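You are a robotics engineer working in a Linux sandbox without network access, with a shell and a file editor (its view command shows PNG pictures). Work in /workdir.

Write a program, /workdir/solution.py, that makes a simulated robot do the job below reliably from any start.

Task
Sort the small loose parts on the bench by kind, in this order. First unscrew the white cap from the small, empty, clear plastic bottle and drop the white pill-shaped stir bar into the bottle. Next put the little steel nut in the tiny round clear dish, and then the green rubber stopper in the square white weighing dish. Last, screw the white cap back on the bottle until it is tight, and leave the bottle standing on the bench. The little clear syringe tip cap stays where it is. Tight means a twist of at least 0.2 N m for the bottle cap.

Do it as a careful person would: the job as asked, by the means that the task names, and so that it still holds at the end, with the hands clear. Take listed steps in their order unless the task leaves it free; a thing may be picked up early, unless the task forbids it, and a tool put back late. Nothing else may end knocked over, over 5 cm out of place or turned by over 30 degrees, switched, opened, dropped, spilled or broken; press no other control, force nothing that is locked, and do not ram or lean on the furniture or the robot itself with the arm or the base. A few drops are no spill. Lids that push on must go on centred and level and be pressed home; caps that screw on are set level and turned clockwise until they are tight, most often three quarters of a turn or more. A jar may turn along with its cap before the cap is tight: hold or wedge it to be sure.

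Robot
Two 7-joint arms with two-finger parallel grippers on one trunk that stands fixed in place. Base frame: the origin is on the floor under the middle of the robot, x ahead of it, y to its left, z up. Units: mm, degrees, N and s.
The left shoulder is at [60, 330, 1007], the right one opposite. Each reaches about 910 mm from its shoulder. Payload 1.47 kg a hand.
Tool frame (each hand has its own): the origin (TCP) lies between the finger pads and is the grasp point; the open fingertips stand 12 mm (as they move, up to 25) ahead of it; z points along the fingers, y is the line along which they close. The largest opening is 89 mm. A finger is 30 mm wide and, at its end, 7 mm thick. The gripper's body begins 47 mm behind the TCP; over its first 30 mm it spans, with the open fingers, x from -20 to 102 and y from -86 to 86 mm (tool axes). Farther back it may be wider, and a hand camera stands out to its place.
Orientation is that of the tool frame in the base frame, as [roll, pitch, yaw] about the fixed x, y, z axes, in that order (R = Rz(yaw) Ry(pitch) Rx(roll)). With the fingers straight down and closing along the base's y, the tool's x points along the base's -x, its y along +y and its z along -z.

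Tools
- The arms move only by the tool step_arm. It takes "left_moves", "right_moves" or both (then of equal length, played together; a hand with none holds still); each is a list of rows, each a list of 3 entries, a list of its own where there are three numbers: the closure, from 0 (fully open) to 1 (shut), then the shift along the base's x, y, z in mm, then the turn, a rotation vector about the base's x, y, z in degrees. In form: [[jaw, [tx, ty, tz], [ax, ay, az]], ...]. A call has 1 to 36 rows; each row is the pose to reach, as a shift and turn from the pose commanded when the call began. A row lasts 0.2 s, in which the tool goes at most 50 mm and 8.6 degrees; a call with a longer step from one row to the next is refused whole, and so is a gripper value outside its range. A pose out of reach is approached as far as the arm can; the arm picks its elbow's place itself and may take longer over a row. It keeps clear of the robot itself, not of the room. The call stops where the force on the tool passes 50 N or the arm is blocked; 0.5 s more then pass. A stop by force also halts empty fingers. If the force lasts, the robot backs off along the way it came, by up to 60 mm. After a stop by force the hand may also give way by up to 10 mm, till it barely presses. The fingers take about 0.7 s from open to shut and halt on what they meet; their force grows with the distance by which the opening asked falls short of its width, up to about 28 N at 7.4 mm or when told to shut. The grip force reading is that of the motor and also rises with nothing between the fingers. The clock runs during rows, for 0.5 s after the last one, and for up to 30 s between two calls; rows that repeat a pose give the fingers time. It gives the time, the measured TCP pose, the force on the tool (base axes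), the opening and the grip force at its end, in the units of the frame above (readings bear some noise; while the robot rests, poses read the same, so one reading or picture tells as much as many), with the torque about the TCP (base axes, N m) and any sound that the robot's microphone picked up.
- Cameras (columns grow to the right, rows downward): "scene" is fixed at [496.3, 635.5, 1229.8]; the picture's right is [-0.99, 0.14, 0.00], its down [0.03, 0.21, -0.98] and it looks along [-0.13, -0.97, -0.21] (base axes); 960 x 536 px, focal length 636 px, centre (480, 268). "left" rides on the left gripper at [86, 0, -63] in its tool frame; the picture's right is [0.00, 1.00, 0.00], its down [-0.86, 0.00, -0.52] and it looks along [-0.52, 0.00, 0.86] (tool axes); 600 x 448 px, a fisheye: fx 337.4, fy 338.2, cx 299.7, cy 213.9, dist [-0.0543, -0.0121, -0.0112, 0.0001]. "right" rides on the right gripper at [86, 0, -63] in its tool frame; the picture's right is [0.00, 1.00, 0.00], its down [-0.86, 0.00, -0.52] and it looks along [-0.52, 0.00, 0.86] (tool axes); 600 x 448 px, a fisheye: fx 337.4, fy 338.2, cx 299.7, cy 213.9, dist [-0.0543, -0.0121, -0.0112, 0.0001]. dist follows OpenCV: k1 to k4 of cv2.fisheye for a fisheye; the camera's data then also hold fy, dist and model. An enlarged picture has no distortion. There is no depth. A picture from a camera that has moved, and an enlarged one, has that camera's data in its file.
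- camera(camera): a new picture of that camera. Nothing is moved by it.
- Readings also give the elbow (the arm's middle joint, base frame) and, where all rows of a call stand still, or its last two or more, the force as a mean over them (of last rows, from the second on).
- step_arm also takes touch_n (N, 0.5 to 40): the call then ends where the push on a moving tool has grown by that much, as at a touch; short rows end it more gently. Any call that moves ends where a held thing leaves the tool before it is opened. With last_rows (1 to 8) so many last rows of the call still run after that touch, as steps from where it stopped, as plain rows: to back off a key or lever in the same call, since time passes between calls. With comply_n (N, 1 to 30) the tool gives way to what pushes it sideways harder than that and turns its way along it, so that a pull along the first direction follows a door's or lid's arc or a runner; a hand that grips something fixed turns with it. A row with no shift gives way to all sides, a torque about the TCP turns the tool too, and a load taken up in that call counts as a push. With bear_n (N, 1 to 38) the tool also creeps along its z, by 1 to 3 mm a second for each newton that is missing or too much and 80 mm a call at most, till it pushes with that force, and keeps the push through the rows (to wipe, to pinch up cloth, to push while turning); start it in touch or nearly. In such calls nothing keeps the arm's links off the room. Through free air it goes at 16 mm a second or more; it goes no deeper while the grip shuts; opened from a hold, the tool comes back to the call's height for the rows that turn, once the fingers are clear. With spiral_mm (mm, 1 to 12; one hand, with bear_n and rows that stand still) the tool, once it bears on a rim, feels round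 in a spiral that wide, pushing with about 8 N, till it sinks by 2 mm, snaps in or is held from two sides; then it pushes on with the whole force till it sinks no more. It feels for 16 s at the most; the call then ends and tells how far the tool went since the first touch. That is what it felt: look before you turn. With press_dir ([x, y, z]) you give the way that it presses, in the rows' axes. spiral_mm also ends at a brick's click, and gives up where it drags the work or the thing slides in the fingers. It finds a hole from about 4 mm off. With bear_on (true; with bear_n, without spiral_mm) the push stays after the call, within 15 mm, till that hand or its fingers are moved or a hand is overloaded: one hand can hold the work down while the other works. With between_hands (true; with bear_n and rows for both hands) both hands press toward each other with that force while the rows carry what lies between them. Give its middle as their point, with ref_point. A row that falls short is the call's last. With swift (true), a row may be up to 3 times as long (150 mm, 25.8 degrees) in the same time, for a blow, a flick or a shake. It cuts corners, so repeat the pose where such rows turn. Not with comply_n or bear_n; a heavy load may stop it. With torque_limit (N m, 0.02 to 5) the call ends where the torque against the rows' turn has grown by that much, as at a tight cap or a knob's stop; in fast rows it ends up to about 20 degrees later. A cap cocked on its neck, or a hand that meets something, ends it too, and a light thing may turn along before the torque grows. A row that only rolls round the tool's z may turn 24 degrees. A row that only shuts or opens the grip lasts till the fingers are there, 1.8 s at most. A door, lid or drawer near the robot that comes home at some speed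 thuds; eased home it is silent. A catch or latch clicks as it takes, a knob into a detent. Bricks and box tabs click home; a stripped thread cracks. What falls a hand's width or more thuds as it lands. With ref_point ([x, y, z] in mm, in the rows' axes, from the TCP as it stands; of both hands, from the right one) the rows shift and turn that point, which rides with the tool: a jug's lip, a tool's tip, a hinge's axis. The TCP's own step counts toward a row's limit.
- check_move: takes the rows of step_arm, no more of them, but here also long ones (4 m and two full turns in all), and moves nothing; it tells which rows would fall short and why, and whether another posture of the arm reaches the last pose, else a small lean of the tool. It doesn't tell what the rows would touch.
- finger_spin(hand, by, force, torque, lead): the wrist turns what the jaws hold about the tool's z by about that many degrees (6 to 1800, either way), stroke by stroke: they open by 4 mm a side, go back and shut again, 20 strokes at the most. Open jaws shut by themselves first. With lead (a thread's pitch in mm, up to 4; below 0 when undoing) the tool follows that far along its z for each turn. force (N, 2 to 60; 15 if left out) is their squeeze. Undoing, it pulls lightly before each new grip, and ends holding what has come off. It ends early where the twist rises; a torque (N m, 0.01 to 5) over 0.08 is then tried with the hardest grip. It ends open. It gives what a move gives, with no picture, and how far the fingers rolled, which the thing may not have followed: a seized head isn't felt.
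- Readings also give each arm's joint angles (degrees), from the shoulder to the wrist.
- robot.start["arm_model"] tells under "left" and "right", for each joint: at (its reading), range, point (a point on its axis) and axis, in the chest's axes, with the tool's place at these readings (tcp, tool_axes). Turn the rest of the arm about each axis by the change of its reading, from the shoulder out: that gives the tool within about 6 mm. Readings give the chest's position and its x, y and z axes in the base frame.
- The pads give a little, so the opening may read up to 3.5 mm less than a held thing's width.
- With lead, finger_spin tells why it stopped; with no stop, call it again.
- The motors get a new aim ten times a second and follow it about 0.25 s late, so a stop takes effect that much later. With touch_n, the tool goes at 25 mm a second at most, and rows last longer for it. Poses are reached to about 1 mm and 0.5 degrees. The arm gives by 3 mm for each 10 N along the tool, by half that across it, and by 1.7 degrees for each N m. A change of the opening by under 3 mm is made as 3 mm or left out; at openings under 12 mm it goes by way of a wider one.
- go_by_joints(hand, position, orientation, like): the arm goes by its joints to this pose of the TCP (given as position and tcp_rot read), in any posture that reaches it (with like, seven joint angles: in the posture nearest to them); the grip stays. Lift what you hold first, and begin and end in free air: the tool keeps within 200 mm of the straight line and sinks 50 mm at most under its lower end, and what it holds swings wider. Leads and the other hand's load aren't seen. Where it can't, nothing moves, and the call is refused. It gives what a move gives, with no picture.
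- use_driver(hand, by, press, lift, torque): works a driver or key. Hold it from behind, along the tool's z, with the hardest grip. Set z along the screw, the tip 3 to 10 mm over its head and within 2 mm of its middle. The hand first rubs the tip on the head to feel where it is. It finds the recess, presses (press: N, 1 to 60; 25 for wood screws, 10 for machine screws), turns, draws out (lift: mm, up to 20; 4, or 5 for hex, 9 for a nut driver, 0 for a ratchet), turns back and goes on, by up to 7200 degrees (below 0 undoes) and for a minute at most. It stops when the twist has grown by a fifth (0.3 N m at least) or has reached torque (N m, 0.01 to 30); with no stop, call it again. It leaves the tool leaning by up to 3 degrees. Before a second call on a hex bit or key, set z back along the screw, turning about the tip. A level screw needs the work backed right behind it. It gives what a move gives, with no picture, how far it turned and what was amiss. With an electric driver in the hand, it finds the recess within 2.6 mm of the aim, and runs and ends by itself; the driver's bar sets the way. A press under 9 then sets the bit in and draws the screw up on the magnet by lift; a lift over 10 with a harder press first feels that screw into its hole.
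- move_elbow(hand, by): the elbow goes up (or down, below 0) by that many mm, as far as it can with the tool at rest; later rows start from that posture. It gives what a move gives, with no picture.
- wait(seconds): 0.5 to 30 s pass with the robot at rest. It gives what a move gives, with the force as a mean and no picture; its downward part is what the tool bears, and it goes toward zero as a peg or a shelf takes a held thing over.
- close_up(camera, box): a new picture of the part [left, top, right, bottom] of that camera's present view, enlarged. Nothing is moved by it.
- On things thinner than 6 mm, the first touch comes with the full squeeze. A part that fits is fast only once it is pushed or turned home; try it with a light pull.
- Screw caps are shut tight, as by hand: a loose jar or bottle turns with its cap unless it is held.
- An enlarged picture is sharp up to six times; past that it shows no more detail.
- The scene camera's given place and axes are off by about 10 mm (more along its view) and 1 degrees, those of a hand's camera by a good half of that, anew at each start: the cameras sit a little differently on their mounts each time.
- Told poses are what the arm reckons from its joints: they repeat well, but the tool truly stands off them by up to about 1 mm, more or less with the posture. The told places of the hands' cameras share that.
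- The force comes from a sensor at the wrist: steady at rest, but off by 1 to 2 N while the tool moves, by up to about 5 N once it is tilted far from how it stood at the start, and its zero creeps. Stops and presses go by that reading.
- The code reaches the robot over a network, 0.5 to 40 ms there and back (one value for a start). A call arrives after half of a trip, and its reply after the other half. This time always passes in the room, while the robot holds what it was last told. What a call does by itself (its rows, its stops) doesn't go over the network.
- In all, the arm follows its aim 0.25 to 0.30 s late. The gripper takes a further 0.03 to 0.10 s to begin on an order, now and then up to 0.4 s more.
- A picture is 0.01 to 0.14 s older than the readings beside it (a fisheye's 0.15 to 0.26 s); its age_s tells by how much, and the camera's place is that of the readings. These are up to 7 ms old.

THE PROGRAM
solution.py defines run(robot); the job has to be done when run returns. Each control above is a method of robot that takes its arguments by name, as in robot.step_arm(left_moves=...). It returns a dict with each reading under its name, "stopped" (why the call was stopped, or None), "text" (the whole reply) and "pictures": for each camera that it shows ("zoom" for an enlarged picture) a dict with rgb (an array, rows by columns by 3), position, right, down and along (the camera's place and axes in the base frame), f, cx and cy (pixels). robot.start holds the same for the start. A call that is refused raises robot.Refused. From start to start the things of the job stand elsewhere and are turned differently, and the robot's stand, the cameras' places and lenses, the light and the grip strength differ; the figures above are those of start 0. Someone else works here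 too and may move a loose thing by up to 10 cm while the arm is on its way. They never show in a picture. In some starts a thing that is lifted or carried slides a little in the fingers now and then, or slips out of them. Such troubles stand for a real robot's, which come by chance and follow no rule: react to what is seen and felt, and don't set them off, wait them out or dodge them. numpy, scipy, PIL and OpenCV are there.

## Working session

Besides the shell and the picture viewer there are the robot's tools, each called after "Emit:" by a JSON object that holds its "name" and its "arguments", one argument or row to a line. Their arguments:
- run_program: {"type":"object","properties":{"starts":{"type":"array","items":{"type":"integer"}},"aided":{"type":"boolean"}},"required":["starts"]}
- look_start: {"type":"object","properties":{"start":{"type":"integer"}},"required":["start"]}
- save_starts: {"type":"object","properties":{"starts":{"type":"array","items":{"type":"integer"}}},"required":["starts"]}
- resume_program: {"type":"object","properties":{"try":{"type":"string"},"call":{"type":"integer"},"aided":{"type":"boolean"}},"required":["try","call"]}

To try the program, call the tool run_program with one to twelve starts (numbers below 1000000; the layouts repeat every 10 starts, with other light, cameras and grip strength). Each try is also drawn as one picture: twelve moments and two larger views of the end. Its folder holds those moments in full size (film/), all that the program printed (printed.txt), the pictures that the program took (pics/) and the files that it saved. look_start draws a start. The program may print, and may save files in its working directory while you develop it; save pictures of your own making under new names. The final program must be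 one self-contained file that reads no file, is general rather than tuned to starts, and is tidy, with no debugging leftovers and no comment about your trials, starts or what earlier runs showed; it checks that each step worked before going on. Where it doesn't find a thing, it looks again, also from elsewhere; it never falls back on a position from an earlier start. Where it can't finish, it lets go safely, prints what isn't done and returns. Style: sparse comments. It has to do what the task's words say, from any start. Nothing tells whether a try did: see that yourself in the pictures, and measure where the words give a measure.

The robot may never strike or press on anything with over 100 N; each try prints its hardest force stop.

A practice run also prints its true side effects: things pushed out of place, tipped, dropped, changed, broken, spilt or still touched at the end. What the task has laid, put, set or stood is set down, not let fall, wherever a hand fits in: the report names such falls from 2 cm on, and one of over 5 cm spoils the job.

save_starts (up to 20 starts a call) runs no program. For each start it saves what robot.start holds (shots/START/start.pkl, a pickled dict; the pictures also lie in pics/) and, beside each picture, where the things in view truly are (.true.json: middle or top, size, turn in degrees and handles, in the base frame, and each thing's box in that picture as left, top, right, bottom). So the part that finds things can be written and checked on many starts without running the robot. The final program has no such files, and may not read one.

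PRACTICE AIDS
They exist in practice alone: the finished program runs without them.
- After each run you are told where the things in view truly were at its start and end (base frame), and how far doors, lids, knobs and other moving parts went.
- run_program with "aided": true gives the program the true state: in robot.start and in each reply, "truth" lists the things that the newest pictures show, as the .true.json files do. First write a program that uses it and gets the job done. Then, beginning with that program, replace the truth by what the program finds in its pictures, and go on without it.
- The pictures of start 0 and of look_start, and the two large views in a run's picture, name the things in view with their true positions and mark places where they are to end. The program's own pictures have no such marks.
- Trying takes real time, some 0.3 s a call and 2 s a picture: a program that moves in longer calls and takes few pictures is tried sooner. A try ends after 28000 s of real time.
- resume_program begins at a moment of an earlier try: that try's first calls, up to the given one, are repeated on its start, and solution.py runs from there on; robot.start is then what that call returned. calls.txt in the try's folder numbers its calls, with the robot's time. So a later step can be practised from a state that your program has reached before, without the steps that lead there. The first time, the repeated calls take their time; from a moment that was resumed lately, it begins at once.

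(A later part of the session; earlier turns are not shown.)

```bash
cd /workdir && ls && wc -l src/*.py && cat runs/032_start231/trace.txt | head -150
```

```text
base0.py
build.sh
dg.py
dr.py
ds.py
geo.py
k2.py
kin.py
lv.py
mont.py
pics
runs
shots
solution.py
src
src_v1
src_v2
src_v3
start0
sub.py
t1.py
t10.py
t11.py
t12.py
t13.py
t14.py
t15.py
t16.py
t17.py
t2.py
t3.py
t4.py
t5.py
t6.py
t7.py
t8.py
t9.py
tr.py
v
   77 src/a_head.py
  156 src/b_hand.py
  107 src/c_view.py
  212 src/d_find.py
   63 src/e_map.py
  196 src/f_plan.py
  541 src/g_job.py
   73 src/x_mech.py
   27 src/x_nut.py
   33 src/x_recap.py
   14 src/x_resume.py
   25 src/x_stress.py
   16 src/x_survey.py
   97 src/z_debug.py
 1637 total
survey()
    1 t4.2 st l [380.5, 400.2, 1149.8] az-90 ln0 g88.7 F[0.2, -0.1, 0.0] Tz0.0   
    1 t4.2 st r [330.3, -500.3, 1179.6] az90 ln0 g88.7 F[0.0, 0.3, 0.0] Tz0.01   
    2 t8.5 st l [519.6, 350.0, 1199.6] az0 ln25 g88.7 F[0.3, 0.0, -0.2] Tz0.0   
    2 t8.5 st r [519.8, -70.2, 1200.0] az0 ln25 g88.7 F[-0.1, -0.1, 0.1] Tz0.0   
    7 t10.8 st l [554.9, 210.3, 1200.2] az0 ln25 g88.7 F[0.1, -0.1, -0.2] Tz0.01   
    7 t10.8 st r [554.8, -210.4, 1199.8] az0 ln25 g88.7 F[-0.2, 0.1, -0.1] Tz0.0   
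    12 t13.1 st l [519.7, 70.2, 1200.1] az0 ln25 g88.7 F[0.4, -0.1, -0.4] Tz0.01   
    12 t13.1 st r [519.3, -350.3, 1199.8] az0 ln25 g88.7 F[-0.1, 0.0, -0.2] Tz0.0   
  capped bottle:0.58[ 590. -173.]/0.31 bar:0.70[491. 178.]/0.21 nut:0.53[475. 335.]/0.09 dish:0.77[ 488. -191.]/0.45 stopper:0.68[ 476. -115.]/0.00 tray:0.88[ 513. -290.]/0.42 front 408.0 cam [0.6 1.3 5.7] [  6.5   0.  -10.1]
unscrew()
take_cap_off()
hold_bottle()
    17 t32.8 st r [329.3, -500.4, 1180.0] az90 ln0 g88.7 F[0.0, 0.0, -0.2] Tz-0.01   
    18 t35.8 st l [464.9, 109.8, 1155.2] az-60 ln0 g88.7 F[0.0, 0.0, -0.1] Tz0.0   
    19 t38.8 go l [587.0, -165.4, 1143.4] az-69 ln80 g88.7 F[0.5, -0.6, -0.6] Tz-0.07   
    20 t39.7 st l [586.9, -165.4, 1079.4] az-68 ln80 g88.7 F[0.3, -0.5, -0.5] Tz-0.07   
  #12 sight(l,capped bottle) half 40 -> moved 3.8 score 0.42 [ 591.8 -176.3] upright turn 0
    23 t41.8 st l [588.9, -168.7, 1054.7] az-68 ln80 g88.7 F[0.6, -0.5, -0.8] Tz-0.1   
    24 t46.4 st l [588.6, -168.6, 954.7] az-68 ln80 g88.7 F[0.6, -0.7, -0.6] Tz-0.09 {'touch_n': 5}  
    25 t48.3 st l [588.6, -168.7, 954.5] az-68 ln80 g59.2 F[0.7, -0.5, -0.4] Tz-0.11   
over_bottle()
    26 t53.8 st r [591.7, -176.5, 1084.2] az-98 ln0 g47.6 F[-0.1, 0.0, 0.2] Tz0.0   
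  #13 sight(r,capped bottle) half 12 -> moved 0.8 score 0.46 [ 592.4 -175.7] upright turn 0
    29 t58.0 st r [592.0, -175.9, 1022.2] az-98 ln0 g47.6 F[0.0, 0.0, 0.2] Tz0.0 {'touch_n': 4}  
    30 t58.9 st r [592.0, -175.9, 1022.2] az-98 ln0 g43.5 F[0.2, 0.1, 0.3] Tz-0.01   
    31 t59.9 st r [592.0, -175.9, 1022.2] az-98 ln0 g43.5 F[0.0, 0.0, 0.2] Tz-0.01   
    32 t61.6 st r [592.0, -175.9, 1022.3] az-98 ln0 g32.8 F[0.3, -0.1, 0.6] Tz0.0   
    33 t63.8 st r [592.2, -176.1, 1022.9] az-38 ln0 g32.8 F[-0.3, -1.1, 0.7] Tz-0.03   
    34 t65.0 st r [592.2, -176.1, 1022.9] az-38 ln0 g43.5 F[-0.1, 0.1, 0.3] Tz0.0   
    35 t66.3 st r [592.2, -175.8, 1022.8] az-98 ln0 g43.5 F[0.0, -0.1, 0.1] Tz-0.01   
    36 t67.7 st r [592.2, -175.8, 1022.9] az-98 ln0 g32.8 F[0.0, -0.1, 0.1] Tz-0.02   
    37 t69.8 st r [592.0, -175.7, 1023.5] az-39 ln0 g32.8 F[-0.6, 0.2, 2.6] Tz-0.02   
    38 t70.9 st r [592.0, -175.7, 1022.7] az-39 ln0 g44.1 F[-0.1, 0.2, 0.2] Tz-0.01   
    39 t72.3 st r [591.9, -176.1, 1023.4] az-99 ln0 g44.1 F[-0.4, 0.2, 0.3] Tz-0.01   
    40 t73.4 st r [591.9, -175.9, 1023.6] az-99 ln0 g32.5 F[0.3, -0.1, 2.4] Tz-0.02   
    41 t75.6 st r [591.6, -176.1, 1024.4] az-39 ln0 g32.5 F[-0.2, -0.5, 2.7] Tz-0.04   
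    42 t76.7 st r [592.6, -175.6, 1023.3] az-39 ln0 g43.5 F[-0.2, -0.1, 0.1] Tz0.0   
    43 t78.1 st r [592.6, -175.5, 1023.7] az-99 ln0 g43.5 F[-0.1, 0.1, -0.1] Tz-0.01   
    44 t79.2 st r [592.5, -175.5, 1023.4] az-98 ln0 g32.8 F[-0.4, 0.1, 0.2] Tz-0.02   
    45 t81.3 st r [591.8, -175.9, 1024.1] az-38 ln0 g32.8 F[-0.4, -0.3, 0.4] Tz-0.03   
    46 t82.5 st r [591.8, -175.9, 1024.1] az-38 ln0 g43.5 F[0.1, -0.1, 0.2] Tz-0.01   
    47 t83.8 st r [592.2, -175.1, 1024.1] az-98 ln0 g43.5 F[-0.1, 0.1, 0.1] Tz0.0   
    48 t85.0 st r [592.1, -175.8, 1024.1] az-98 ln0 g32.8 F[-0.2, 0.2, 0.2] Tz-0.02   
    49 t87.1 st r [592.0, -175.8, 1024.5] az-39 ln0 g32.8 F[-0.3, -0.1, 0.2] Tz-0.01   
    50 t88.3 st r [592.0, -175.8, 1024.5] az-39 ln0 g44.1 F[-0.2, -0.1, 0.2] Tz-0.01   
    51 t89.7 st r [592.0, -175.7, 1024.4] az-98 ln0 g44.1 F[0.1, -0.2, 0.1] Tz-0.01   
    52 t91.1 st r [592.0, -175.7, 1024.5] az-99 ln0 g32.5 F[-0.1, 0.0, 0.3] Tz-0.01   
    53 t93.2 st r [592.0, -175.4, 1025.0] az-38 ln0 g32.5 F[-0.2, -0.3, 0.3] Tz-0.01   
    54 t94.7 st r [591.7, -175.5, 1048.6] az-38 ln0 g32.5 F[-0.1, -0.1, 0.1] Tz-0.01 {'touch_n': 4}  
set_down(r)
  carry2 136.0
    55 t96.8 st r [632.7, -300.4, 1001.1] az-20 ln0 g32.5 F[-0.2, -0.2, 0.2] Tz0.01   
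    56 t98.0 st r [633.0, -300.0, 949.8] az-20 ln0 g32.5 F[0.0, -0.1, 0.4] Tz0.0   
    57 t99.7 st r [632.7, -299.8, 930.0] az-20 ln0 g32.5 F[-0.5, -0.1, 0.9] Tz0.0 {'touch_n': 2} stopped in row 1 (right hand): the force on the tool changed by as much as was asked; the commanded pose now lies on the row's lin 
    58 t100.8 st r [632.7, -299.8, 929.9] az-20 ln0 g41.5 F[-0.2, -0.2, 0.2] Tz-0.01   
    59 t102.6 st r [633.0, -299.9, 995.9] az-20 ln0 g41.5 F[-0.2, 0.0, 0.2] Tz0.0   
    60 t106.7 st r [329.7, -500.4, 1179.4] az90 ln0 g41.5 F[-0.5, 0.2, -0.1] Tz0.01   
    61 t108.1 st l [588.8, -168.9, 954.5] az-68 ln80 g88.7 F[0.5, -0.5, -0.6] Tz-0.08   
    62 t110.0 st l [588.6, -169.2, 1143.6] az-68 ln80 g88.7 F[0.6, -0.5, -0.9] Tz-0.11   
    63 t112.8 go l [400.0, 200.6, 1169.6] az-90 ln0 g88.7 F[0.0, 0.0, -0.1] Tz0.0   
drop_bar()
pick(r,bar)
    64 t115.1 st l [380.6, 399.0, 1150.2] az-90 ln0 g88.7 F[-0.2, 0.1, -0.3] Tz0.01   
    65 t119.2 st r [489.3, 175.0, 1085.1] az70 ln7 g23.5 F[-0.3, -0.2, 0.5] Tz0.0   
  #14 sight(r,bar) half 110 -> moved 1.5 score 0.69 [489.6 177.3] lying turn 70
    68 t125.6 st r [491.4, 182.0, 978.7] az70 ln16 g23.5 F[-0.3, 0.1, 0.3] Tz-0.01 {'touch_n': 8}  
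  #15 sight(r,bar) half 30 -> moved 1.3 score 0.69 [490.8 177.7] lying turn 70
    71 t128.1 st r [493.5, 182.4, 963.2] az70 ln16 g23.5 F[-0.3, 0.0, 0.1] Tz0.0 {'touch_n': 8}  
    72 t130.3 st r [493.1, 183.0, 928.7] az70 ln16 g23.5 F[-0.3, -0.1, 1.1] Tz-0.01 {'touch_n': 2} stopped in row 1 (right hand): the force on the tool changed by as much as was asked; the commanded pose now lies on the row's lin 
    73 t131.1 st r [493.1, 182.9, 928.7] az70 ln16 g23.5 F[-0.1, -0.2, 0.7] Tz-0.01   
    74 t132.2 st r [493.0, 182.9, 928.8] az70 ln16 g8.1 F[-0.1, 0.0, 0.5] Tz0.0   
  carry2 131.45282366653333
    75 t135.7 st r [542.5, -190.8, 1087.0] az17 ln25 g8.1 F[-0.4, -0.2, 0.2] Tz0.0   
  #16 sight(r,bottle) half 50 -> moved 1.5 score 0.53 [ 591.8 -174.3] upright turn 0
    78 t139.1 st r [575.5, -179.1, 1049.1] az17 ln80 g8.1 F[-0.7, 0.0, -0.2] Tz-0.02   
    79 t140.2 st r [575.6, -179.8, 1032.4] az16 ln80 g8.1 F[-0.7, 0.0, 0.3] Tz-0.02 {'touch_n': 2}  
    80 t141.4 st r [575.6, -179.8, 1032.4] az17 ln80 g22.0 F[-0.8, -0.2, 0.4] Tz0.0   ['heard: thud']
    81 t143.8 st r [542.6, -190.8, 1086.9] az16 ln25 g22.0 F[-0.2, 0.3, 0.2] Tz-0.04   
  #17 sight(r,bottle) half 50 -> moved 0.3 score 0.54 [ 592.  -174.5] upright turn 0
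  has_changed True
put(nut,dish)
pick(l,nut)
    84 t151.4 st r [330.2, -500.1, 1180.1] az91 ln0 g22.0 F[-0.2, -0.5, -0.1] Tz0.0   
    85 t158.3 st l [475.3, 335.1, 1085.2] az130 ln0 g25.5 F[0.0, 0.2, 0.0] Tz0.01   
  #18 sight(l,nut) half 110 -> moved 1.5 score 0.64 [476.6 334.1] upright turn 0
    88 t164.6 st l [468.3, 340.5, 975.7] az130 ln3 g25.5 F[0.0, 0.2, -0.2] Tz0.01 {'touch_n': 8}  
  #19 sight(l,nut) half 30 -> moved 0.9 score 0.60 [476.2 334.9] upright turn 0
    91 t166.9 st l [467.4, 342.1, 961.5] az130 ln3 g25.5 F[0.0, 0.2, 0.0] Tz0.01 {'touch_n': 8}  
    92 t169.3 st l [468.0, 342.4, 925.8] az130 ln3 g25.5 F[-0.5, 0.0, 1.0] Tz0.01 {'touch_n': 2} stopped in row 1 (left hand): the force on the tool changed by as much as was asked; the commanded pose now lies on the row's line 
    93 t170.4 st l [467.9, 342.6, 927.0] az130 ln3 g16.8 F[0.1, 0.0, 0.1] Tz0.02   
    94 t171.4 st l [468.1, 342.5, 925.8] az130 ln3 g16.8 F[-0.2, 0.1, 0.7] Tz0.0 {'touch_n': 2} stopped in row 1 (left hand): the force on the tool changed by as much as was asked; the commanded pose now lies on the row's line 
    95 t172.1 st l [468.1, 342.5, 925.8] az130 ln3 g16.8 F[-0.2, -0.1, 0.5] Tz0.01   
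    96 t173.3 st l [468.2, 341.4, 925.8] az130 ln3 g11.9 F[0.1, 0.2, 0.2] Tz0.02   
set_down(l,dish)
  carry1 49.28833456039058
  carry2 86.28833456039058
    97 t177.8 st l [485.7, 82.1, 1011.6] az-5 ln1 g11.9 F[-0.3, 0.4, -0.1] Tz0.0   
    98 t182.3 st l [503.2, -178.9, 973.8] az-140 ln0 g11.9 F[0.2, 0.3, 0.0] Tz0.01   
  #20 sight(l,dish) half 110 -> moved 3.2 score 0.59 [ 487.9 -194.4] upright turn 0
    101 t184.6 st l [478.8, -202.0, 951.8] az-140 ln0 g11.9 F[0.2, 0.0, -0.3] Tz0.01   
    102 t185.9 st l [479.6, -201.6, 933.8] az-140 ln0 g11.9 F[-0.1, 0.4, 0.0] Tz0.02 {'touch_n': 2}  
    103 t187.0 st l [479.6, -201.7, 933.7] az-140 ln0 g20.9 F[-0.1, 0.2, 0.0] Tz0.02   
    104 t188.8 st l [478.6, -201.7, 997.6] az-140 ln1 g20.9 F[0.2, 0.1, 0.1] Tz0.02   
    105 t192.5 st l [379.1, 399.8, 1149.8] az-90 ln0 g20.9 F[0.0, 0.1, 0.0] Tz0.01   
    106 t195.6 st r [438.7, -210.3, 1086.4] az18 ln25 g22.0 F[-0.6, -0.4, 0.5] Tz0.01   
  #21 sight(r,nut) half 45 -> moved 1.0 score 0.64 [ 488.1 -193.4] upright turn -180
    109 t197.8 st r [438.7, -210.3, 1086.6] az18 ln25 g22.0 F[-0.5, -0.4, 0.4] Tz0.01   
  #22 sight(r,dish) half 45 -> moved 2.7 score 0.81 [ 487.3 -191.8] upright turn 0
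put(stopper,tray)
pick(r,stopper)
    112 t200.8 st r [475.4, -116.2, 1085.4] az20 ln0 g44.1 F[-0.1, -0.2, 0.0] Tz0.01   
  #23 sight(r,stopper) half 110 -> moved 0.6 score 0.68 [ 475.5 -116.1] upright turn 0
    115 t206.0 st r [475.2, -116.5, 994.9] az20 ln0 g44.1 F[-0.2, -0.2, 0.5] Tz0.0 {'touch_n': 8}  
  #24 sight(r,stopper) half 30 -> moved 1.6 score 0.71 [ 477.  -116.7] upright turn 0
    118 t208.3 st r [476.6, -116.5, 979.7] az20 ln0 g44.1 F[-0.1, -0.1, 0.4] Tz-0.01 {'touch_n': 8}  
    119 t210.2 st r [476.5, -116.7, 945.3] az20 ln1 g44.1 F[-0.2, -0.2, 0.4] Tz0.0 {'touch_n': 3}  
    120 t211.6 st r [476.5, -116.8, 945.3] az20 ln0 g24.9 F[-0.3, -0.3, 0.6] Tz0.0   
set_down(r,tray)
  carry1 68.0
  carry2 68.0
    121 t213.8 st r [493.6, -298.3, 992.6] az20 ln0 g24.9 F[-0.2, -0.2, 0.0] Tz0.0   
  #25 sight(r,tray) half 110 -> moved 1.5 score 0.64 [ 513.6 -291.8] upright turn 8
    124 t216.1 st r [513.9, -291.7, 966.6] az20 ln0 g24.9 F[-0.3, 0.0, 0.2] Tz-0.01   
    125 t217.7 st r [513.9, -292.0, 949.1] az20 ln0 g24.9 F[-0.3, -0.1, 1.1] Tz0.0 {'touch_n': 2} stopped in row 1 (right hand): the force on the tool changed by as much as was asked; the commanded pose now lies on the row's lin 
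    126 t218.8 st r [513.9, -292.0, 949.1] az20 ln0 g33.9 F[-0.1, -0.2, 0.3] Tz0.0   
    127 t220.6 st r [513.4, -292.4, 1014.0] az20 ln0 g33.9 F[0.0, -0.2, 0.1] Tz-0.01   
    128 t222.7 st r [462.4, -296.7, 1086.8] az5 ln25 g33.9 F[-0.4, -0.1, 0.3] Tz0.0   
  #26 sight(r,stopper) half 45 -> moved 1.3 score 0.74 [ 513.2 -290.9] upright turn 0
    131 t224.8 st r [462.5, -296.7, 1086.8] az5 ln25 g33.9 F[-0.5, -0.1, 0.3] Tz0.0   
  #27 sight(r,tray) half 45 -> moved 1.5 score 0.81 [ 512.9 -290.5] upright turn 8
screw_on()
seat_cap()
hold_bottle()
    134 t229.4 st r [329.7, -499.8, 1180.0] az90 ln0 g33.9 F[-0.4, 0.1, 0.6] Tz-0.01   
    135 t230.9 st l [389.4, 274.1, 1154.0] az-60 ln0 g88.4 F[0.1, 0.4, 0.1] Tz0.02   
    136 t235.5 go l [585.0, -170.9, 1144.0] az-28 ln80 g88.4 F[1.1, -0.4, -0.5] Tz-0.06   
    137 t236.4 st l [584.8, -171.1, 1079.4] az-28 ln80 g88.4 F[0.7, -0.5, -0.6] Tz-0.03   
  #28 sight(l,bottle) half 40 -> moved 2.6 score 0.41 [ 593.4 -176.7] upright turn 0
    140 t238.6 st l [586.1, -173.2, 1053.3] az-28 ln80 g88.4 F[0.9, -0.3, -0.5] Tz-0.07   
    141 t243.1 st l [586.1, -173.5, 954.2] az-28 ln80 g88.4 F[1.2, -0.3, -0.3] Tz-0.09 {'touch_n': 5}  
    142 t244.4 st l [586.2, -172.7, 954.5] az-29 ln80 g58.3 F[1.0, -0.4, -0.6] Tz-0.06   
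pick(r,cap)
    143 t247.4 st r [632.7, -299.8, 1084.9] az80 ln0 g49.9 F[-0.3, 0.0, 0.7] Tz-0.01   
  #29 sight(r,cap) half 110 -> moved 2.1 score 0.66 [ 630.6 -300.2] upright turn -0
    146 t254.5 st r [630.3, -300.1, 980.9] az80 ln0 g49.9 F[-0.2, 0.0, 0.6] Tz0.0 {'touch_n': 8}  
  #30 sight(r,cap) half 30 -> moved 1.5 score 0.51 [ 632.  -299.6] upright turn -0
    149 t257.3 st r [631.7, -300.1, 965.6] az80 ln0 g49.9 F[-0.3, 0.0, 0.6] Tz-0.01 {'touch_n': 8}  
    150 t259.2 st r [631.7, -299.7, 930.7] az80 ln0 g49.9 F[-0.4, 0.1, 0.4] Tz-0.01 {'touch_n': 3}  
    151 t260.6 st r [631.7, -299.7, 930.8] az80 ln0 g32.8 F[-0.3, 0.0, 0.2] Tz-0.01   
```

```bash
cd /workdir && cat src/a_head.py src/b_hand.py src/c_view.py
```

```text
"""Sorts the loose parts on the bench: stir bar into the bottle, nut and stopper into their dishes."""
from collections import namedtuple
from contextlib import suppress
from functools import cache, partial
from itertools import product

import cv2
import numpy as np
from scipy import ndimage
from scipy.spatial.transform import Rotation

BENCH = 900.0
TRAVEL = 160.0  # fingertips over the bench between places
TIP = 25.0  # fingertips ahead of the TCP
RIM = BENCH + 109
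FULL_GAP = 89.0
WRIST_BACK, WRIST_ASIDE, WRIST_REACH = 247.0, 76.0, 640.0
CAMERA_PLACE = np.array([86.0, 0.0, -63.0])
CAMERA_AXES = np.column_stack([[0, 1, 0], [-0.8559, 0, -0.5171], [-0.5171, 0, 0.8559]])
HOMES = {"left": (380.0, 400, 1150), "right": (330.0, -500, 1180)}
UPRIGHT_JOINTS = (20, -15, 0, 105, 0, 90, -90)
UPRIGHT_PLACES = [(400.0, 200, 1170), (430.0, 120, 1200), (400.0, 260, 1200)]
UP = np.array([0.0, 0.0, 1.0])

Pose = namedtuple("Pose", "position axes")


class Retry(Exception):
    """A step went wrong and can be begun again."""


class Failed(Exception):
    """The job cannot be finished."""


def unit(degrees):
    return np.array([np.cos(np.radians(degrees)), np.sin(np.radians(degrees))])


def bearing(v):
    return float(np.degrees(np.arctan2(v[1], v[0])))


def wrap(degrees, period=360.0):
    return (degrees + period / 2) % period - period / 2


def apart(a, b):
    return float(np.linalg.norm(np.asarray(a)[:2] - np.asarray(b)[:2]))


def at(xy, z):
    return np.array([xy[0], xy[1], z], float)


def turn(rotvec):
    return Rotation.from_rotvec(rotvec, degrees=True).as_matrix()


def attitude(azimuth, lean=(0.0, 0.0)):
    """Tool axes with the camera towards `azimuth` and the fingers swung from straight down by `lean` in x and y."""
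    x = at(unit(azimuth), 0)
    return turn([lean[1], -lean[0], 0]) @ np.column_stack([x, np.cross(-UP, x), -UP])


def azimuth_and_lean(axes):
    z = axes[:, 2]
    lean = unit(bearing(z)) * np.degrees(np.arctan2(np.hypot(z[0], z[1]), -z[2]))
    return bearing(turn([-lean[1], lean[0], 0]) @ axes[:, 0]), lean


def raised(pose, by):
    return Pose(pose.position + by * UP, pose.axes)


def tips_of(pose):
    return pose.position + TIP * pose.axes[:, 2]


class Hand:
    """One arm with its camera, moved in absolute poses."""

    def __init__(self, robot, state, name):
        self.robot, self.state, self.name = robot, state, name
        self.side = 1 if name == "left" else -1
        self.shoulder = np.array([60.0, 330.0 * self.side, 1007.0])
        self.home = Pose(np.array(HOMES[name]), attitude(-90 * self.side))
        lens = robot.start["pictures"][name]
        self.focal, self.centre = lens["f"], np.array([lens["cx"], lens["cy"]])
        self.size = np.array(lens["rgb"].shape[1::-1])
        self.camera_offset = np.zeros(3)
        self.jaw = 1 - self.gap / FULL_GAP
        self.aim, self.load, self.cramped = self.pose, None, False

    def read(self, key):
        return self.state[f"{self.name}_{key}"]

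    @property
    def pose(self):
        axes = Rotation.from_euler("xyz", self.read("tcp_rot"), degrees=True).as_matrix()
        return Pose(np.array(self.read("position"), float), axes)

    @property
    def azimuth(self):
        return azimuth_and_lean(self.aim.axes)[0]

    @property
    def gap(self):
        return self.read("finger_gap")

    @property
    def twist(self):
        return self.read("torque")[2]

    @property
    def parked(self):
        return apart(self.aim.position, self.home.position) < 5

    @property
    def dropped(self):
        return bool(self.load) and self.gap < 0.5 * self.load.width

    def outward(self, xy):
        return bearing(np.asarray(xy)[:2] - self.shoulder[:2])

    def reaches(self, pose, slack=0):
        """Whether the elbow stays bent; once stretched out it may fold the wrong way."""
        x, y, z = pose.axes.T @ (self.shoulder - pose.position)
        return np.hypot(np.hypot(x, y) - WRIST_ASIDE, z + WRIST_BACK) <= WRIST_REACH + slack

    def within_reach(self, pose):
        """Leans the tool outward about its fingertips, no more than the reach demands."""
        tips, (azimuth, lean) = tips_of(pose), azimuth_and_lean(pose.axes)
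        for more in range(1, 62):
            if self.reaches(pose, slack=2):
                break
            axes = attitude(azimuth, lean + more * unit(self.outward(tips)))
            pose = Pose(tips - TIP * axes[:, 2], axes)
        return pose

    def hover(self, xy, height, azimuth):
        return self.within_reach(Pose(at(xy, BENCH + height + TIP), attitude(azimuth)))

    def path(self, *poses, step=45.0):
        """Straight moves through the poses; the wrist turns the way that keeps it off its stop."""
        start, (az0, lean0) = self.aim.position, azimuth_and_lean(self.aim.axes)
        wound = self.side * self.read("joint angles")[6]
        wound += wrap(az0 - self.outward(start) - wound)
        rows = []
        for end, axes in map(self.within_reach, poses):
            az1, lean1 = azimuth_and_lean(axes)
            spin = wrap(az1 - az0)
            after = wound + spin - wrap(self.outward(end) - self.outward(start))
            if abs(spin) > 10:
                spin, after = spin + wrap(after) - after, wrap(after)
            shift, swing = np.linalg.norm(end - start), np.linalg.norm(lean1 - lean0)
            rolls_only = shift < 0.01 and np.linalg.norm([lean0, lean1]) < 0.01
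            n = int(np.ceil(max(1, shift / step, (abs(spin) + swing) / (20.0 if rolls_only else 8.2))))
            for k in np.arange(1, n + 1) / n:
                rows.append(Pose(start + (end - start) * k, attitude(az0 + spin * k, lean0 + (lean1 - lean0) * k)))
            start, az0, lean0, wound = end, az1, lean1, after
        return rows

    def rows(self, poses):
        return [[float(self.jaw), (position - self.aim.position).tolist(),
                 Rotation.from_matrix(axes @ self.aim.axes.T).as_rotvec(degrees=True).tolist()]
                for position, axes in poses]

    def feel(self, *poses, gap=None, step=45.0, settle=0, **options):
        """Moves; returns why it was stopped, or None."""
        if gap is not None:
            self.jaw = 1 - gap / FULL_GAP
        rows = self.path(*poses, step=step)
        return play({self: rows + rows[-1:] * settle}, **options)

    def move(self, *poses, **options):
        if self.feel(*poses, **options):
            raise Retry(f"the {self.name} hand met something")
        if np.linalg.norm(tips_of(self.pose) - tips_of(poses[-1])) > 6:
            self.cramped = True
            raise Retry(f"the {self.name} hand fell short")

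    def set_gap(self, gap):
        if gap:
            self.load = None
        self.feel(self.aim, gap=gap, settle=1)

    def change_posture(self, pose, like):
        orientation = Rotation.from_matrix(pose.axes).as_euler("xyz", degrees=True).tolist()
        self.state.update(self.robot.go_by_joints(hand=self.name, position=pose.position.tolist(),
                                                  orientation=orientation, like=list(like)))
        self.aim, self.cramped = self.pose, False

    def stand_up(self):
        """Goes by the joints into the usual posture, with the fingers down."""
        for x, y, z in UPRIGHT_PLACES:
            with suppress(self.robot.Refused):
                return self.change_posture(Pose(np.array([x, y * self.side, z]), self.home.axes), UPRIGHT_JOINTS)
        raise Retry(f"the {self.name} hand cannot turn upright")

    def picture(self, centre, half):
        half = min(half, self.size.min() / 2)
        centre = np.clip(centre, half, self.size - half)
        reply = self.robot.close_up(camera=self.name, box=[int(v) for v in (*(centre - half), *(centre + half))])
        return View(reply["pictures"]["zoom"], self.gap, self.camera_offset)

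    def look(self, point, half):
        """An enlarged picture that shows `half` mm to each side of the point."""
        ray = CAMERA_AXES.T @ (self.aim.axes.T @ (point - self.aim.position) - CAMERA_PLACE - self.camera_offset)
        angle = np.arctan2(np.hypot(ray[0], ray[1]), ray[2])
        self.robot.wait(seconds=0.5)  # pictures are older than the readings
        centre = self.centre + self.focal * angle * unit(bearing(ray))
        return self.picture(centre, self.focal * np.arctan2(half, np.linalg.norm(ray)))


def play(paths, **options):
    """Runs the hands' paths side by side; returns why they were stopped, or None."""
    length = max(len(p) for p in paths.values())
    paths = {hand: p + p[-1:] * (length - len(p)) for hand, p in paths.items()}
    for part in np.array_split(np.arange(length), int(np.ceil(length / 30))):
        moves = {f"{hand.name}_moves": hand.rows([p[k] for k in part]) for hand, p in paths.items()}
        reply = next(iter(paths)).robot.step_arm(**moves, **options)
        for hand, p in paths.items():
            hand.state.update(reply)
            goal = p[part[-1]]
            there = np.linalg.norm(goal.position - hand.pose.position) < 4
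            hand.aim = goal if there and not reply["stopped"] and "bear_n" not in options else hand.pose
        for hand in paths:
            if hand.dropped:
                raise Retry(f"the {hand.load.kind} slipped out")
        if reply["stopped"]:
            return reply["stopped"]
    return None


def fingertip(gap):
    """How far the fingertips stand ahead of the TCP."""
    return float(np.interp(gap, [0, 10, 20, 33, 50, 70, 89], [24.3, 25.2, 25.2, 24.8, 22.8, 18.5, 12.2]))


class Grid:
    """A level raster; index [i, j] runs along x and y."""

    def __init__(self, low, high, step):
        self.low, self.step = np.asarray(low, float), step
        self.shape = tuple(int(n) + 1 for n in (np.asarray(high) - self.low) / step)
        self.centre = (self.low + high) / 2

    @classmethod
    def around(cls, centre, half, step):
        return cls(np.asarray(centre)[:2] - half, np.asarray(centre)[:2] + half, step)

    def place(self, index):
        return self.low + self.step * np.asarray(index, float)

    def index(self, xy):
        return (np.asarray(xy)[..., :2] - self.low) / self.step

    def points(self):
        return self.place(np.moveaxis(np.indices(self.shape), 0, -1))


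class View:
    """An enlarged picture of a hand's camera, with the hand's pose; `offset` corrects the camera's told place."""

    def __init__(self, picture, gap, offset):
        self.rgb, self.focal = np.asarray(picture["rgb"], np.float32), picture["f"]
        camera = np.column_stack([picture["right"], picture["down"], picture["along"]])
        self.lens = np.array([[self.focal, 0, picture["cx"]], [0, self.focal, picture["cy"]], [0, 0, 1]]) @ camera.T
        self.gap, self.offset = gap, offset
        self.axes = camera @ CAMERA_AXES.T
        self.position = picture["position"] - self.axes @ CAMERA_PLACE

    @property
    def eye(self):
        return self.position + self.axes @ (CAMERA_PLACE + self.offset)

    def project(self, points):
        q = (np.asarray(points) - self.eye) @ self.lens.T
        return q[..., :2] / np.maximum(q[..., 2:], 1e-6)

    def project_tool(self, points):
        return self.project(self.position + np.asarray(points) @ self.axes.T)

    def clear(self):
        """1 where the picture is not taken up by the hand's own fingers."""
        mask = np.ones(self.rgb.shape[:2], np.float32)
        tip, inner = fingertip(self.gap), self.gap / 2 - 1.2
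        parts = (inner + 9.5, tip + 1.2, tip - 12), (inner + 16, tip - 9, -25), (95, tip - 45, -45)
        for side in (-1, 1):
            for outer, front, back in parts:
                corners = [[x, side * y, z] for x in (-16.5, 16.5) for y in (inner, outer) for z in (front, back)]
                outline = np.clip(self.project_tool(corners), -5000, 5000).astype(np.int32)
                cv2.fillConvexPoly(mask, cv2.convexHull(outline), 0)
        return mask

    def bench_colour(self):
        pixels = self.rgb[::6, ::6].reshape(-1, 3)
        tone = pixels.mean(1)
        return np.median(pixels[tone >= np.percentile(tone, 65)], axis=0)

    def onto(self, image, grid, height):
        """The image as it falls on the level plane `height` over the bench."""
        corner = at(grid.low, BENCH + height) - self.eye
        warp = self.lens @ np.column_stack([[0, grid.step, 0], [grid.step, 0, 0], corner])
        return cv2.warpPerspective(image, warp, grid.shape[::-1], flags=cv2.INTER_LINEAR | cv2.WARP_INVERSE_MAP)

    def flatten(self, grid, height):
        """Colours on that plane, and where they are valid."""
        pixels = grid.step * self.focal / np.linalg.norm(at(grid.centre, BENCH + height) - self.eye)
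        image = cv2.GaussianBlur(self.rgb, (0, 0), 0.4 * pixels) if pixels > 1.2 else self.rgb
        return self.onto(image, grid, height), self.onto(self.clear(), grid, height) > 0.99


def camera_offset(views):
    """Where the camera really sits against its told place (tool axes), from the outline of the open fingers."""
    brightest = np.max([cv2.GaussianBlur(v.rgb.mean(2), (0, 0), 1.3) for v in views], axis=0) + 8
    view = views[0]
    tip, inner = fingertip(view.gap), view.gap / 2
    edges = [([15, inner + 3, tip], [15, inner + 6, tip], [1, 0, 1]),
             ([15, inner + 7, tip - 2], [15, inner + 7, tip - 9], [0, 1, 0]),
             ([11, inner, tip - 1], [-10, inner, tip - 1], [0, -1, 0]),
             ([-14, inner, tip - 5], [-14, inner, tip - 14], [-1, -1, 0])]
    points = np.concatenate([np.linspace(a, b, 6) * [1, side, 1] for a, b, _ in edges for side in (-1, 1)])
    outward = np.concatenate([np.tile(n, (6, 1)) * [1, side, 1] for _, _, n in edges for side in (-1, 1)])
    outward = 0.4 * outward / np.linalg.norm(outward, axis=1, keepdims=True)

    def contrast(offsets):
        pixels = [view.project_tool(points + k * outward + view.offset - offsets[:, None]) for k in (1, -1)]
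        bright, dark = [ndimage.map_coordinates(brightest, [p[..., 1], p[..., 0]], order=1, mode="nearest")
                        for p in pixels]
        return np.tanh(2 * (bright - dark) / (bright + dark)).mean(1)

    sight = np.array([[0.66, 0, 0.75], [0, 1, 0], [-0.75, 0, 0.66]])
    best = np.zeros(3)
    for span, count in ((18, 61), (1.2, 13), (0.3, 7)):
        across, along = np.linspace(-span, span, count), np.linspace(-span, span, 13) * (1 if span > 5 else 3)
        offsets = best + np.stack(np.meshgrid(across, across, along), -1).reshape(-1, 3) @ sight
        best = offsets[np.argmax(contrast(offsets))]
    return best
```

```bash
cd /workdir && cat src/d_find.py src/e_map.py
```

```text
NORMALS = np.exp(1j * np.radians(np.arange(1, 362, 2.0)))


def evenly(corners):
    """Evenly spaced points and their normals along a closed line, as complex numbers."""
    run = np.r_[0, np.cumsum(np.abs(np.diff(corners)))]
    points = np.interp(np.linspace(0, run[-1], 600, endpoint=False), run, corners)
    tangents = np.roll(points, -1) - np.roll(points, 1)
    return points, -1j * tangents / np.abs(tangents)


def square(side, radius, _slope=0):
    return evenly((np.sign(NORMALS.real) + 1j * np.sign(NORMALS.imag)) * (side / 2 - radius) + radius * NORMALS)


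def ring(radius):
    return partial(square, 2 * radius, radius)


def roller(length, radius, slope):
    """The outline of a cylinder lying along x, seen along a ray that shifts by `slope` for each unit of height."""
    across, upward = NORMALS.imag, (NORMALS * np.conj(slope)).real
    rounding = (1j * across + slope * upward) / np.hypot(across, upward)
    return evenly(np.sign(NORMALS.real) * length / 2 + radius * rounding)


# outlines: (height over the bench, outline, weight); core: radius of the plain middle, dark if hollow;
# alone: radius of the bare bench around it.
Shape = namedtuple("Shape", "outlines core alone turns hollow", defaults=(0, (0,), False))
SHAPES = {
    ("capped bottle", "upright"): Shape([(111.5, ring(16.4), 1.0), (90.5, ring(16.5), 0.4), (64, ring(30.4), 0.7)], 12),
    ("bottle", "upright"): Shape([(110, ring(10.5), 1.0), (84, ring(12), 0.5),
                                  (64, ring(30.4), 1.0), (66, ring(27.7), 0.6)], 8),
    ("cap", "upright"): Shape([(20.5, ring(16.3), 1.0), (0, ring(16.5), 0.4)], 12),
    ("cap", "inverted"): Shape([(21, ring(16.3), 0.6), (21, ring(12.4), 1.0), (0, ring(16.5), 0.3)], 10, hollow=True),
    ("cap", "lying"): Shape([(16.5, partial(roller, 21, 16.4), 1.0)], 8, 28, range(0, 180, 5)),
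    ("bar", "lying"): Shape([(4, partial(roller, 18.3, 4.1), 1.0)], 3, 15, range(0, 180, 10)),
    ("nut", "upright"): Shape([(4, ring(5.8), 1.0), (5, ring(2.7), 0.5)], 2.2, 12),
    ("dish", "upright"): Shape([(7, ring(21.3), 1.0), (1, ring(21), 0.7)], 16),
    ("tray", "upright"): Shape([(26, partial(square, 74, 12), 1.0)], 30, 0, range(0, 90, 4)),
}
Sighting = namedtuple("Sighting", "score xy turn pose", defaults=(0.0, "upright"))


def edges_of(image, valid, step):
    """Sharp edges of any contrast, as complex numbers with twice the angle of their normal."""
    sigma = max(0.8, 0.35 / step)
    detail = cv2.GaussianBlur(image, (0, 0), sigma) - cv2.GaussianBlur(image, (0, 0), 4 * sigma)
    gradient = cv2.Sobel(detail, -1, 0, 1, scale=sigma / 8) + 1j * cv2.Sobel(detail, -1, 1, 0, scale=sigma / 8)
    valid = ndimage.binary_erosion(valid, iterations=int(4 * sigma), border_value=1)
    energy = (np.abs(gradient) ** 2).mean(2).astype(np.float32) * valid
    grain = max(0.06, np.percentile(energy[valid], 35) * 5) if valid.any() else 1.0
    field = (gradient ** 2).mean(2) * valid / (0.6 * energy + 0.6 * cv2.GaussianBlur(energy, (0, 0), 3 * sigma) + grain)
    return field.astype(np.complex64), energy / grain


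def stamp(points, values, step, blur):
    half = int(np.abs(points).max() / step + 3 * blur + 2)
    kernel = np.zeros((2 * half + 1,) * 2, np.float32)
    cells = tuple(np.rint(part / step).astype(int) + half for part in (points.real, points.imag))
    np.add.at(kernel, cells, values / len(points))
    return cv2.GaussianBlur(kernel, (0, 0), blur)


def correlate(image, kernel):
    return cv2.filter2D(np.ascontiguousarray(image, np.float32), -1, kernel, borderType=cv2.BORDER_CONSTANT)


def tint(colours, bench):
    relative = (colours + 5) / (bench + 5)
    return np.ptp(relative, axis=-1) / relative.max(-1)


def paleness(grey, grid):
    """Steel always shows a dark face somewhere; clear plastic does not."""
    darkest = ndimage.minimum_filter(cv2.GaussianBlur(grey, (0, 0), 0.7 / grid.step), int(13 / grid.step))
    return 2 * np.maximum(0, darkest - 0.53)


def misfit(view, grid, kind, shape, image, valid, energy):
    """How far each place's colours and surroundings speak against the thing."""
    bench = view.bench_colour()
    core = cv2.blur(image, (int(1.6 * shape.core / grid.step) | 1,) * 2)
    tone = core.mean(2) / bench.mean()
    doubt = 3 * np.maximum(0, tint(core, bench) - (0.3 if kind == "nut" or shape.hollow else 0.14))
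    doubt += 1 - cv2.blur(valid.astype(np.float32), (int(2 * shape.core / grid.step) | 1,) * 2)
    if kind == "nut":
        doubt += paleness(image.mean(2) / bench.mean(), grid)
    else:
        doubt += 2 * np.maximum(0, tone - 0.6 if shape.hollow else 0.55 - tone)
    if shape.alone:
        around = stamp(shape.alone * NORMALS, 1, grid.step, 1 / grid.step)
        seen = np.maximum(correlate(valid, around), 0.1)
        outside = np.maximum(correlate(image.mean(2) * valid, around) / seen / bench.mean(), 0.01)
        doubt += 0.6 * correlate(energy > 8, around) / seen + 2 * np.maximum(0, 0.6 - outside)
        doubt += 2 * np.maximum(0, tone / outside - 0.7 if kind == "nut" else 0.8 - tone / outside)
    return doubt


def sightings(view, centre, half, step, kind, tumbled=True):
    """The places in a square where the thing fits the picture best, in its usual pose or in any."""
    grid = Grid.around(centre, half, 1.6 * step if kind == "tray" else step)
    if kind == "stopper":
        return green_sightings(view, grid)
    usual, *others = [pose for name, pose in SHAPES if name == kind]
    found, odd = outline_sightings(view, grid, kind, usual), []
    if tumbled and kind == "nut":
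        odd = specks(view, grid)
    elif tumbled:
        odd = [s for pose in others for s in outline_sightings(view, grid, kind, pose)]
    found += [o for o in odd if not any(apart(o.xy, s.xy) < 9 and s.score > 0.75 * o.score for s in found)]
    return sorted(found, key=lambda s: -s.score)[:8]


def peaks(score, grid):
    return np.argwhere((score == ndimage.maximum_filter(score, int(16 / grid.step))) & (score > 0.15))


def outline_sightings(view, grid, kind, pose):
    shape, ray = SHAPES[kind, pose], at(grid.centre, BENCH) - view.eye
    planes = {height: view.flatten(grid, height) for height, _, _ in shape.outlines}
    edges = {height: edges_of(*plane, grid.step) for height, plane in planes.items()}
    blur = max(0.7, 0.4 / grid.step)
    best, turns = np.full(grid.shape, -1, np.float32), np.zeros(grid.shape)
    for angle in shape.turns:
        spin, score = np.exp(1j * np.radians(angle)), 0
        for height, outline, weight in shape.outlines:
            points, normals = outline(complex(*ray[:2]) / ray[2] / spin)
            for part in (np.real, np.imag):
                kernel = stamp(points * spin, part((normals * spin) ** 2), grid.step, blur)
                score += weight * correlate(part(edges[height][0]), kernel)
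        turns[score > best] = angle
        best = np.maximum(best, score)
    top = shape.outlines[0][0]
    best = best / sum(weight for _, _, weight in shape.outlines)
    best -= misfit(view, grid, kind, shape, *planes[top], edges[top][1])
    return [Sighting(float(best[i, j]), grid.place((i, j)), turns[i, j], pose) for i, j in peaks(best, grid)]


def specks(view, grid):
    """Small dark spots that stand alone on the bench: the nut, also when it stands on its edge."""
    (image, valid), bench = view.flatten(grid, 4), view.bench_colour()
    grey, half = image.mean(2) / bench.mean(), int(13 / grid.step)
    ends = [np.rint(half * unit(angle)).astype(int) for angle in range(0, 180, 15)]
    lines = [cv2.line(np.zeros((2 * half + 1,) * 2, np.uint8), half - end, half + end, 1) for end in ends]
    ground = np.min([cv2.morphologyEx(grey, cv2.MORPH_CLOSE, line) for line in lines], axis=0)
    score = 1.5 * cv2.GaussianBlur((1 - grey / np.maximum(ground, 0.05)) * valid, (0, 0), 2.5 / grid.step)
    around = stamp(13 * NORMALS, 1, grid.step, 1 / grid.step)
    seen = np.maximum(correlate(valid, around), 0.1)
    outside, squared = (correlate(grey ** k * valid, around) / seen for k in (1, 2))
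    score -= 2 * np.maximum(0, 0.6 - outside) + 1.5 * np.maximum(0, np.sqrt(np.abs(squared - outside ** 2)) - 0.08)
    score -= paleness(grey, grid) + 3 * np.maximum(0, tint(cv2.blur(image, (half // 2,) * 2), bench) - 0.3)
    score -= 1 - cv2.blur(valid.astype(np.float32), (half, half))
    return [Sighting(0.55 * float(np.tanh(2.8 * score[i, j])), grid.place((i, j))) for i, j in peaks(score, grid)]


def green_sightings(view, grid):
    """Fits the stopper, on either end or on its side, to each green patch."""
    red, green, blue = np.moveaxis(cv2.GaussianBlur(view.rgb, (0, 0), 1) / view.bench_colour(), -1, 0)
    mask = (green - np.maximum(red, blue) > 0.2 * green + 0.02).astype(np.float32)
    labels, _ = ndimage.label(view.onto(mask, grid, 20) > 0.5)
    valid = view.onto(view.clear(), grid, 20) > 0.5
    poses = [("upright", 0, UP, 18), ("inverted", 0, -UP, 18)]
    poses += [("lying", a, at(0.98 * unit(a), 0.17), 11) for a in range(0, 360, 15)]
    found = []
    for label in np.flatnonzero(np.bincount(labels.ravel())[1:] * grid.step ** 2 > 250) + 1:
        patch = labels == label
        middle, fits = grid.place(ndimage.center_of_mass(patch)), []
        for pose, angle, axis, height in poses:
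            across = np.linalg.svd(axis[None])[2][1:]
            circle = np.array([unit(a) for a in range(0, 360, 20)]) @ across
            xy = middle
            for _ in range(3):
                drawn = np.zeros(grid.shape, np.uint8)
                for part in (((18, 13.3), (6, 13.3)), ((6, 10.5), (-18, 8.3))):
                    rays = np.concatenate([at(xy, BENCH + height) + axis * h + circle * r for h, r in part]) - view.eye
                    outline = grid.index(view.eye + rays * (BENCH + 20 - view.eye[2]) / rays[:, 2:])
                    hull = cv2.convexHull(np.rint(8 * outline[:, ::-1]).astype(np.int32))
                    cv2.fillConvexPoly(drawn, hull, 1, shift=3)
                drawn &= valid
                if drawn.any():
                    xy = xy + middle - grid.place(np.argwhere(drawn).mean(0))
            overlap = (drawn & patch).sum() / (drawn | patch).sum()
            fits.append(Sighting(overlap - 0.25 + 0.02 * (pose == "upright"), xy, angle, pose))
        found.append(max(fits, key=lambda s: s.score))
    return sorted(found, key=lambda s: -s.score)


def leads_in(views, kind, clutter, tumbled=True):
    """The likeliest places on the bench; a place counts by its two best pictures."""
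    sighted = [s for view in views for s in sightings(view, view.eye, 250, 0.7, kind, tumbled)
               if clutter.doubt(s.xy, kind) < 0.3]
    rest, joined = sorted(sighted, key=lambda s: -s.score), []
    while rest:
        near = [np.linalg.norm(s.xy - rest[0].xy) < 9 for s in rest]
        group = [s for s, close in zip(rest, near) if close]
        rest = [s for s, close in zip(rest, near) if not close]
        score, xy = sum(s.score for s in group[:2]) / 2, np.mean([s.xy for s in group[:3]], axis=0)
        joined.append(group[0]._replace(score=score, xy=xy))
    return sorted(joined, key=lambda s: -s.score)[:4]


def has_changed(before, after, xy):
    """Whether something new lies on the floor of the bottle at that place."""
    grid = Grid.around(xy, 32, 0.4)
    old, new = (cv2.GaussianBlur(view.flatten(grid, 8)[0].mean(2) / view.bench_colour().mean(), (0, 0), 1)
                for view in (before, after))
    change = np.maximum(new - ndimage.maximum_filter(old, 7), ndimage.minimum_filter(old, 7) - new)
    floor = np.linalg.norm(grid.points() - xy, axis=2) < 30
    return (change[floor] > 0.03).sum() * grid.step ** 2 > 20


def cover(view):
    """1 where the picture shows something other than the bare bench."""
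    bench, smooth = view.bench_colour(), cv2.GaussianBlur(view.rgb, (0, 0), 1)
    energy = edges_of(view.rgb, view.clear() > 0, 1.0)[1]
    marks = (smooth.mean(2) < 0.55 * bench.mean()) | (tint(smooth, bench) > 0.13) | (energy > 6)
    marks = cv2.morphologyEx(marks.astype(np.uint8), cv2.MORPH_CLOSE, np.ones((9, 9), np.uint8))
    holes, _ = ndimage.label(marks == 0)
    marks |= (np.bincount(holes.ravel()) < (0.14 * view.focal) ** 2)[holes]
    return cv2.dilate(marks, np.ones((5, 5), np.uint8)).astype(np.float32)


class Clutter:
    """What else stands on the bench, as the space that looks covered in every picture."""

    STEP, LEVELS = 4.0, 45

    def __init__(self, views):
        self.grid = grid = Grid([300, -600], [900, 620], self.STEP)
        x = grid.points()[..., 0]
        masks = [(view, cover(view), view.clear()) for view in views]

        def votes(height, front):
            seen, covered = np.zeros(grid.shape), np.zeros(grid.shape)
            for view, marks, clear in masks:
                behind = view.eye[0] + (x - view.eye[0]) * (view.eye[2] - BENCH) / (view.eye[2] - BENCH - height)
                visible = (view.onto(clear, grid, height) > 0.99) & (behind > front)
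                seen += visible
                covered += visible & (view.onto(marks, grid, height) > 0.3)
            return seen, covered

        seen, covered = votes(0, 0)
        border = (covered.sum(1) > 0.55 * seen.sum(1)) & (x[:, 0] < 530)
        self.front = x[border, 0].max(initial=390)
        standing, self.height = x > self.front + 8, np.zeros(grid.shape)
        for height in np.arange(12, 136, 8.0):
            seen, covered = votes(height, self.front + 6)
            standing &= covered == seen
            self.height[standing] = height + 4
        thin = (self.height > 0) & ~ndimage.binary_opening(self.height > 0, np.ones((1, 4)))
        seams = ndimage.binary_dilation(thin.sum(0) > 15)[None] & thin
        filled = ndimage.grey_closing(np.where(seams, 0, self.height), 5)
        self.height = np.minimum(filled, np.maximum(ndimage.grey_opening(filled, 4), 28))  # what is narrow is not tall
        self.distance = None

    def doubt(self, xy, kind):
        """How far it speaks against a sighting that it lies off the bench or inside the clutter."""
        bare = self.grid.points()[self.height == 0]
        depth = np.linalg.norm(bare - xy, axis=1).min()
        return (xy[0] < self.front - 8) + 0.02 * max(0, depth - 1.3 * BULK[kind][0][0] - 14)

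    def forget(self, xy, radius):
        self.height[np.linalg.norm(self.grid.points() - xy, axis=2) < radius] = 0
        self.distance = None

    def room(self, points):
        """Distance from each point to the clutter."""
        if self.distance is None:
            free = self.height[..., None] <= self.STEP * np.arange(self.LEVELS)
            self.distance = ndimage.distance_transform_edt(free, self.STEP)
        index = np.concatenate([self.grid.index(points), (points[..., 2:] - BENCH) / self.STEP], axis=-1)
        return ndimage.map_coordinates(self.distance, np.moveaxis(index, -1, 0), order=1, mode="nearest")
```

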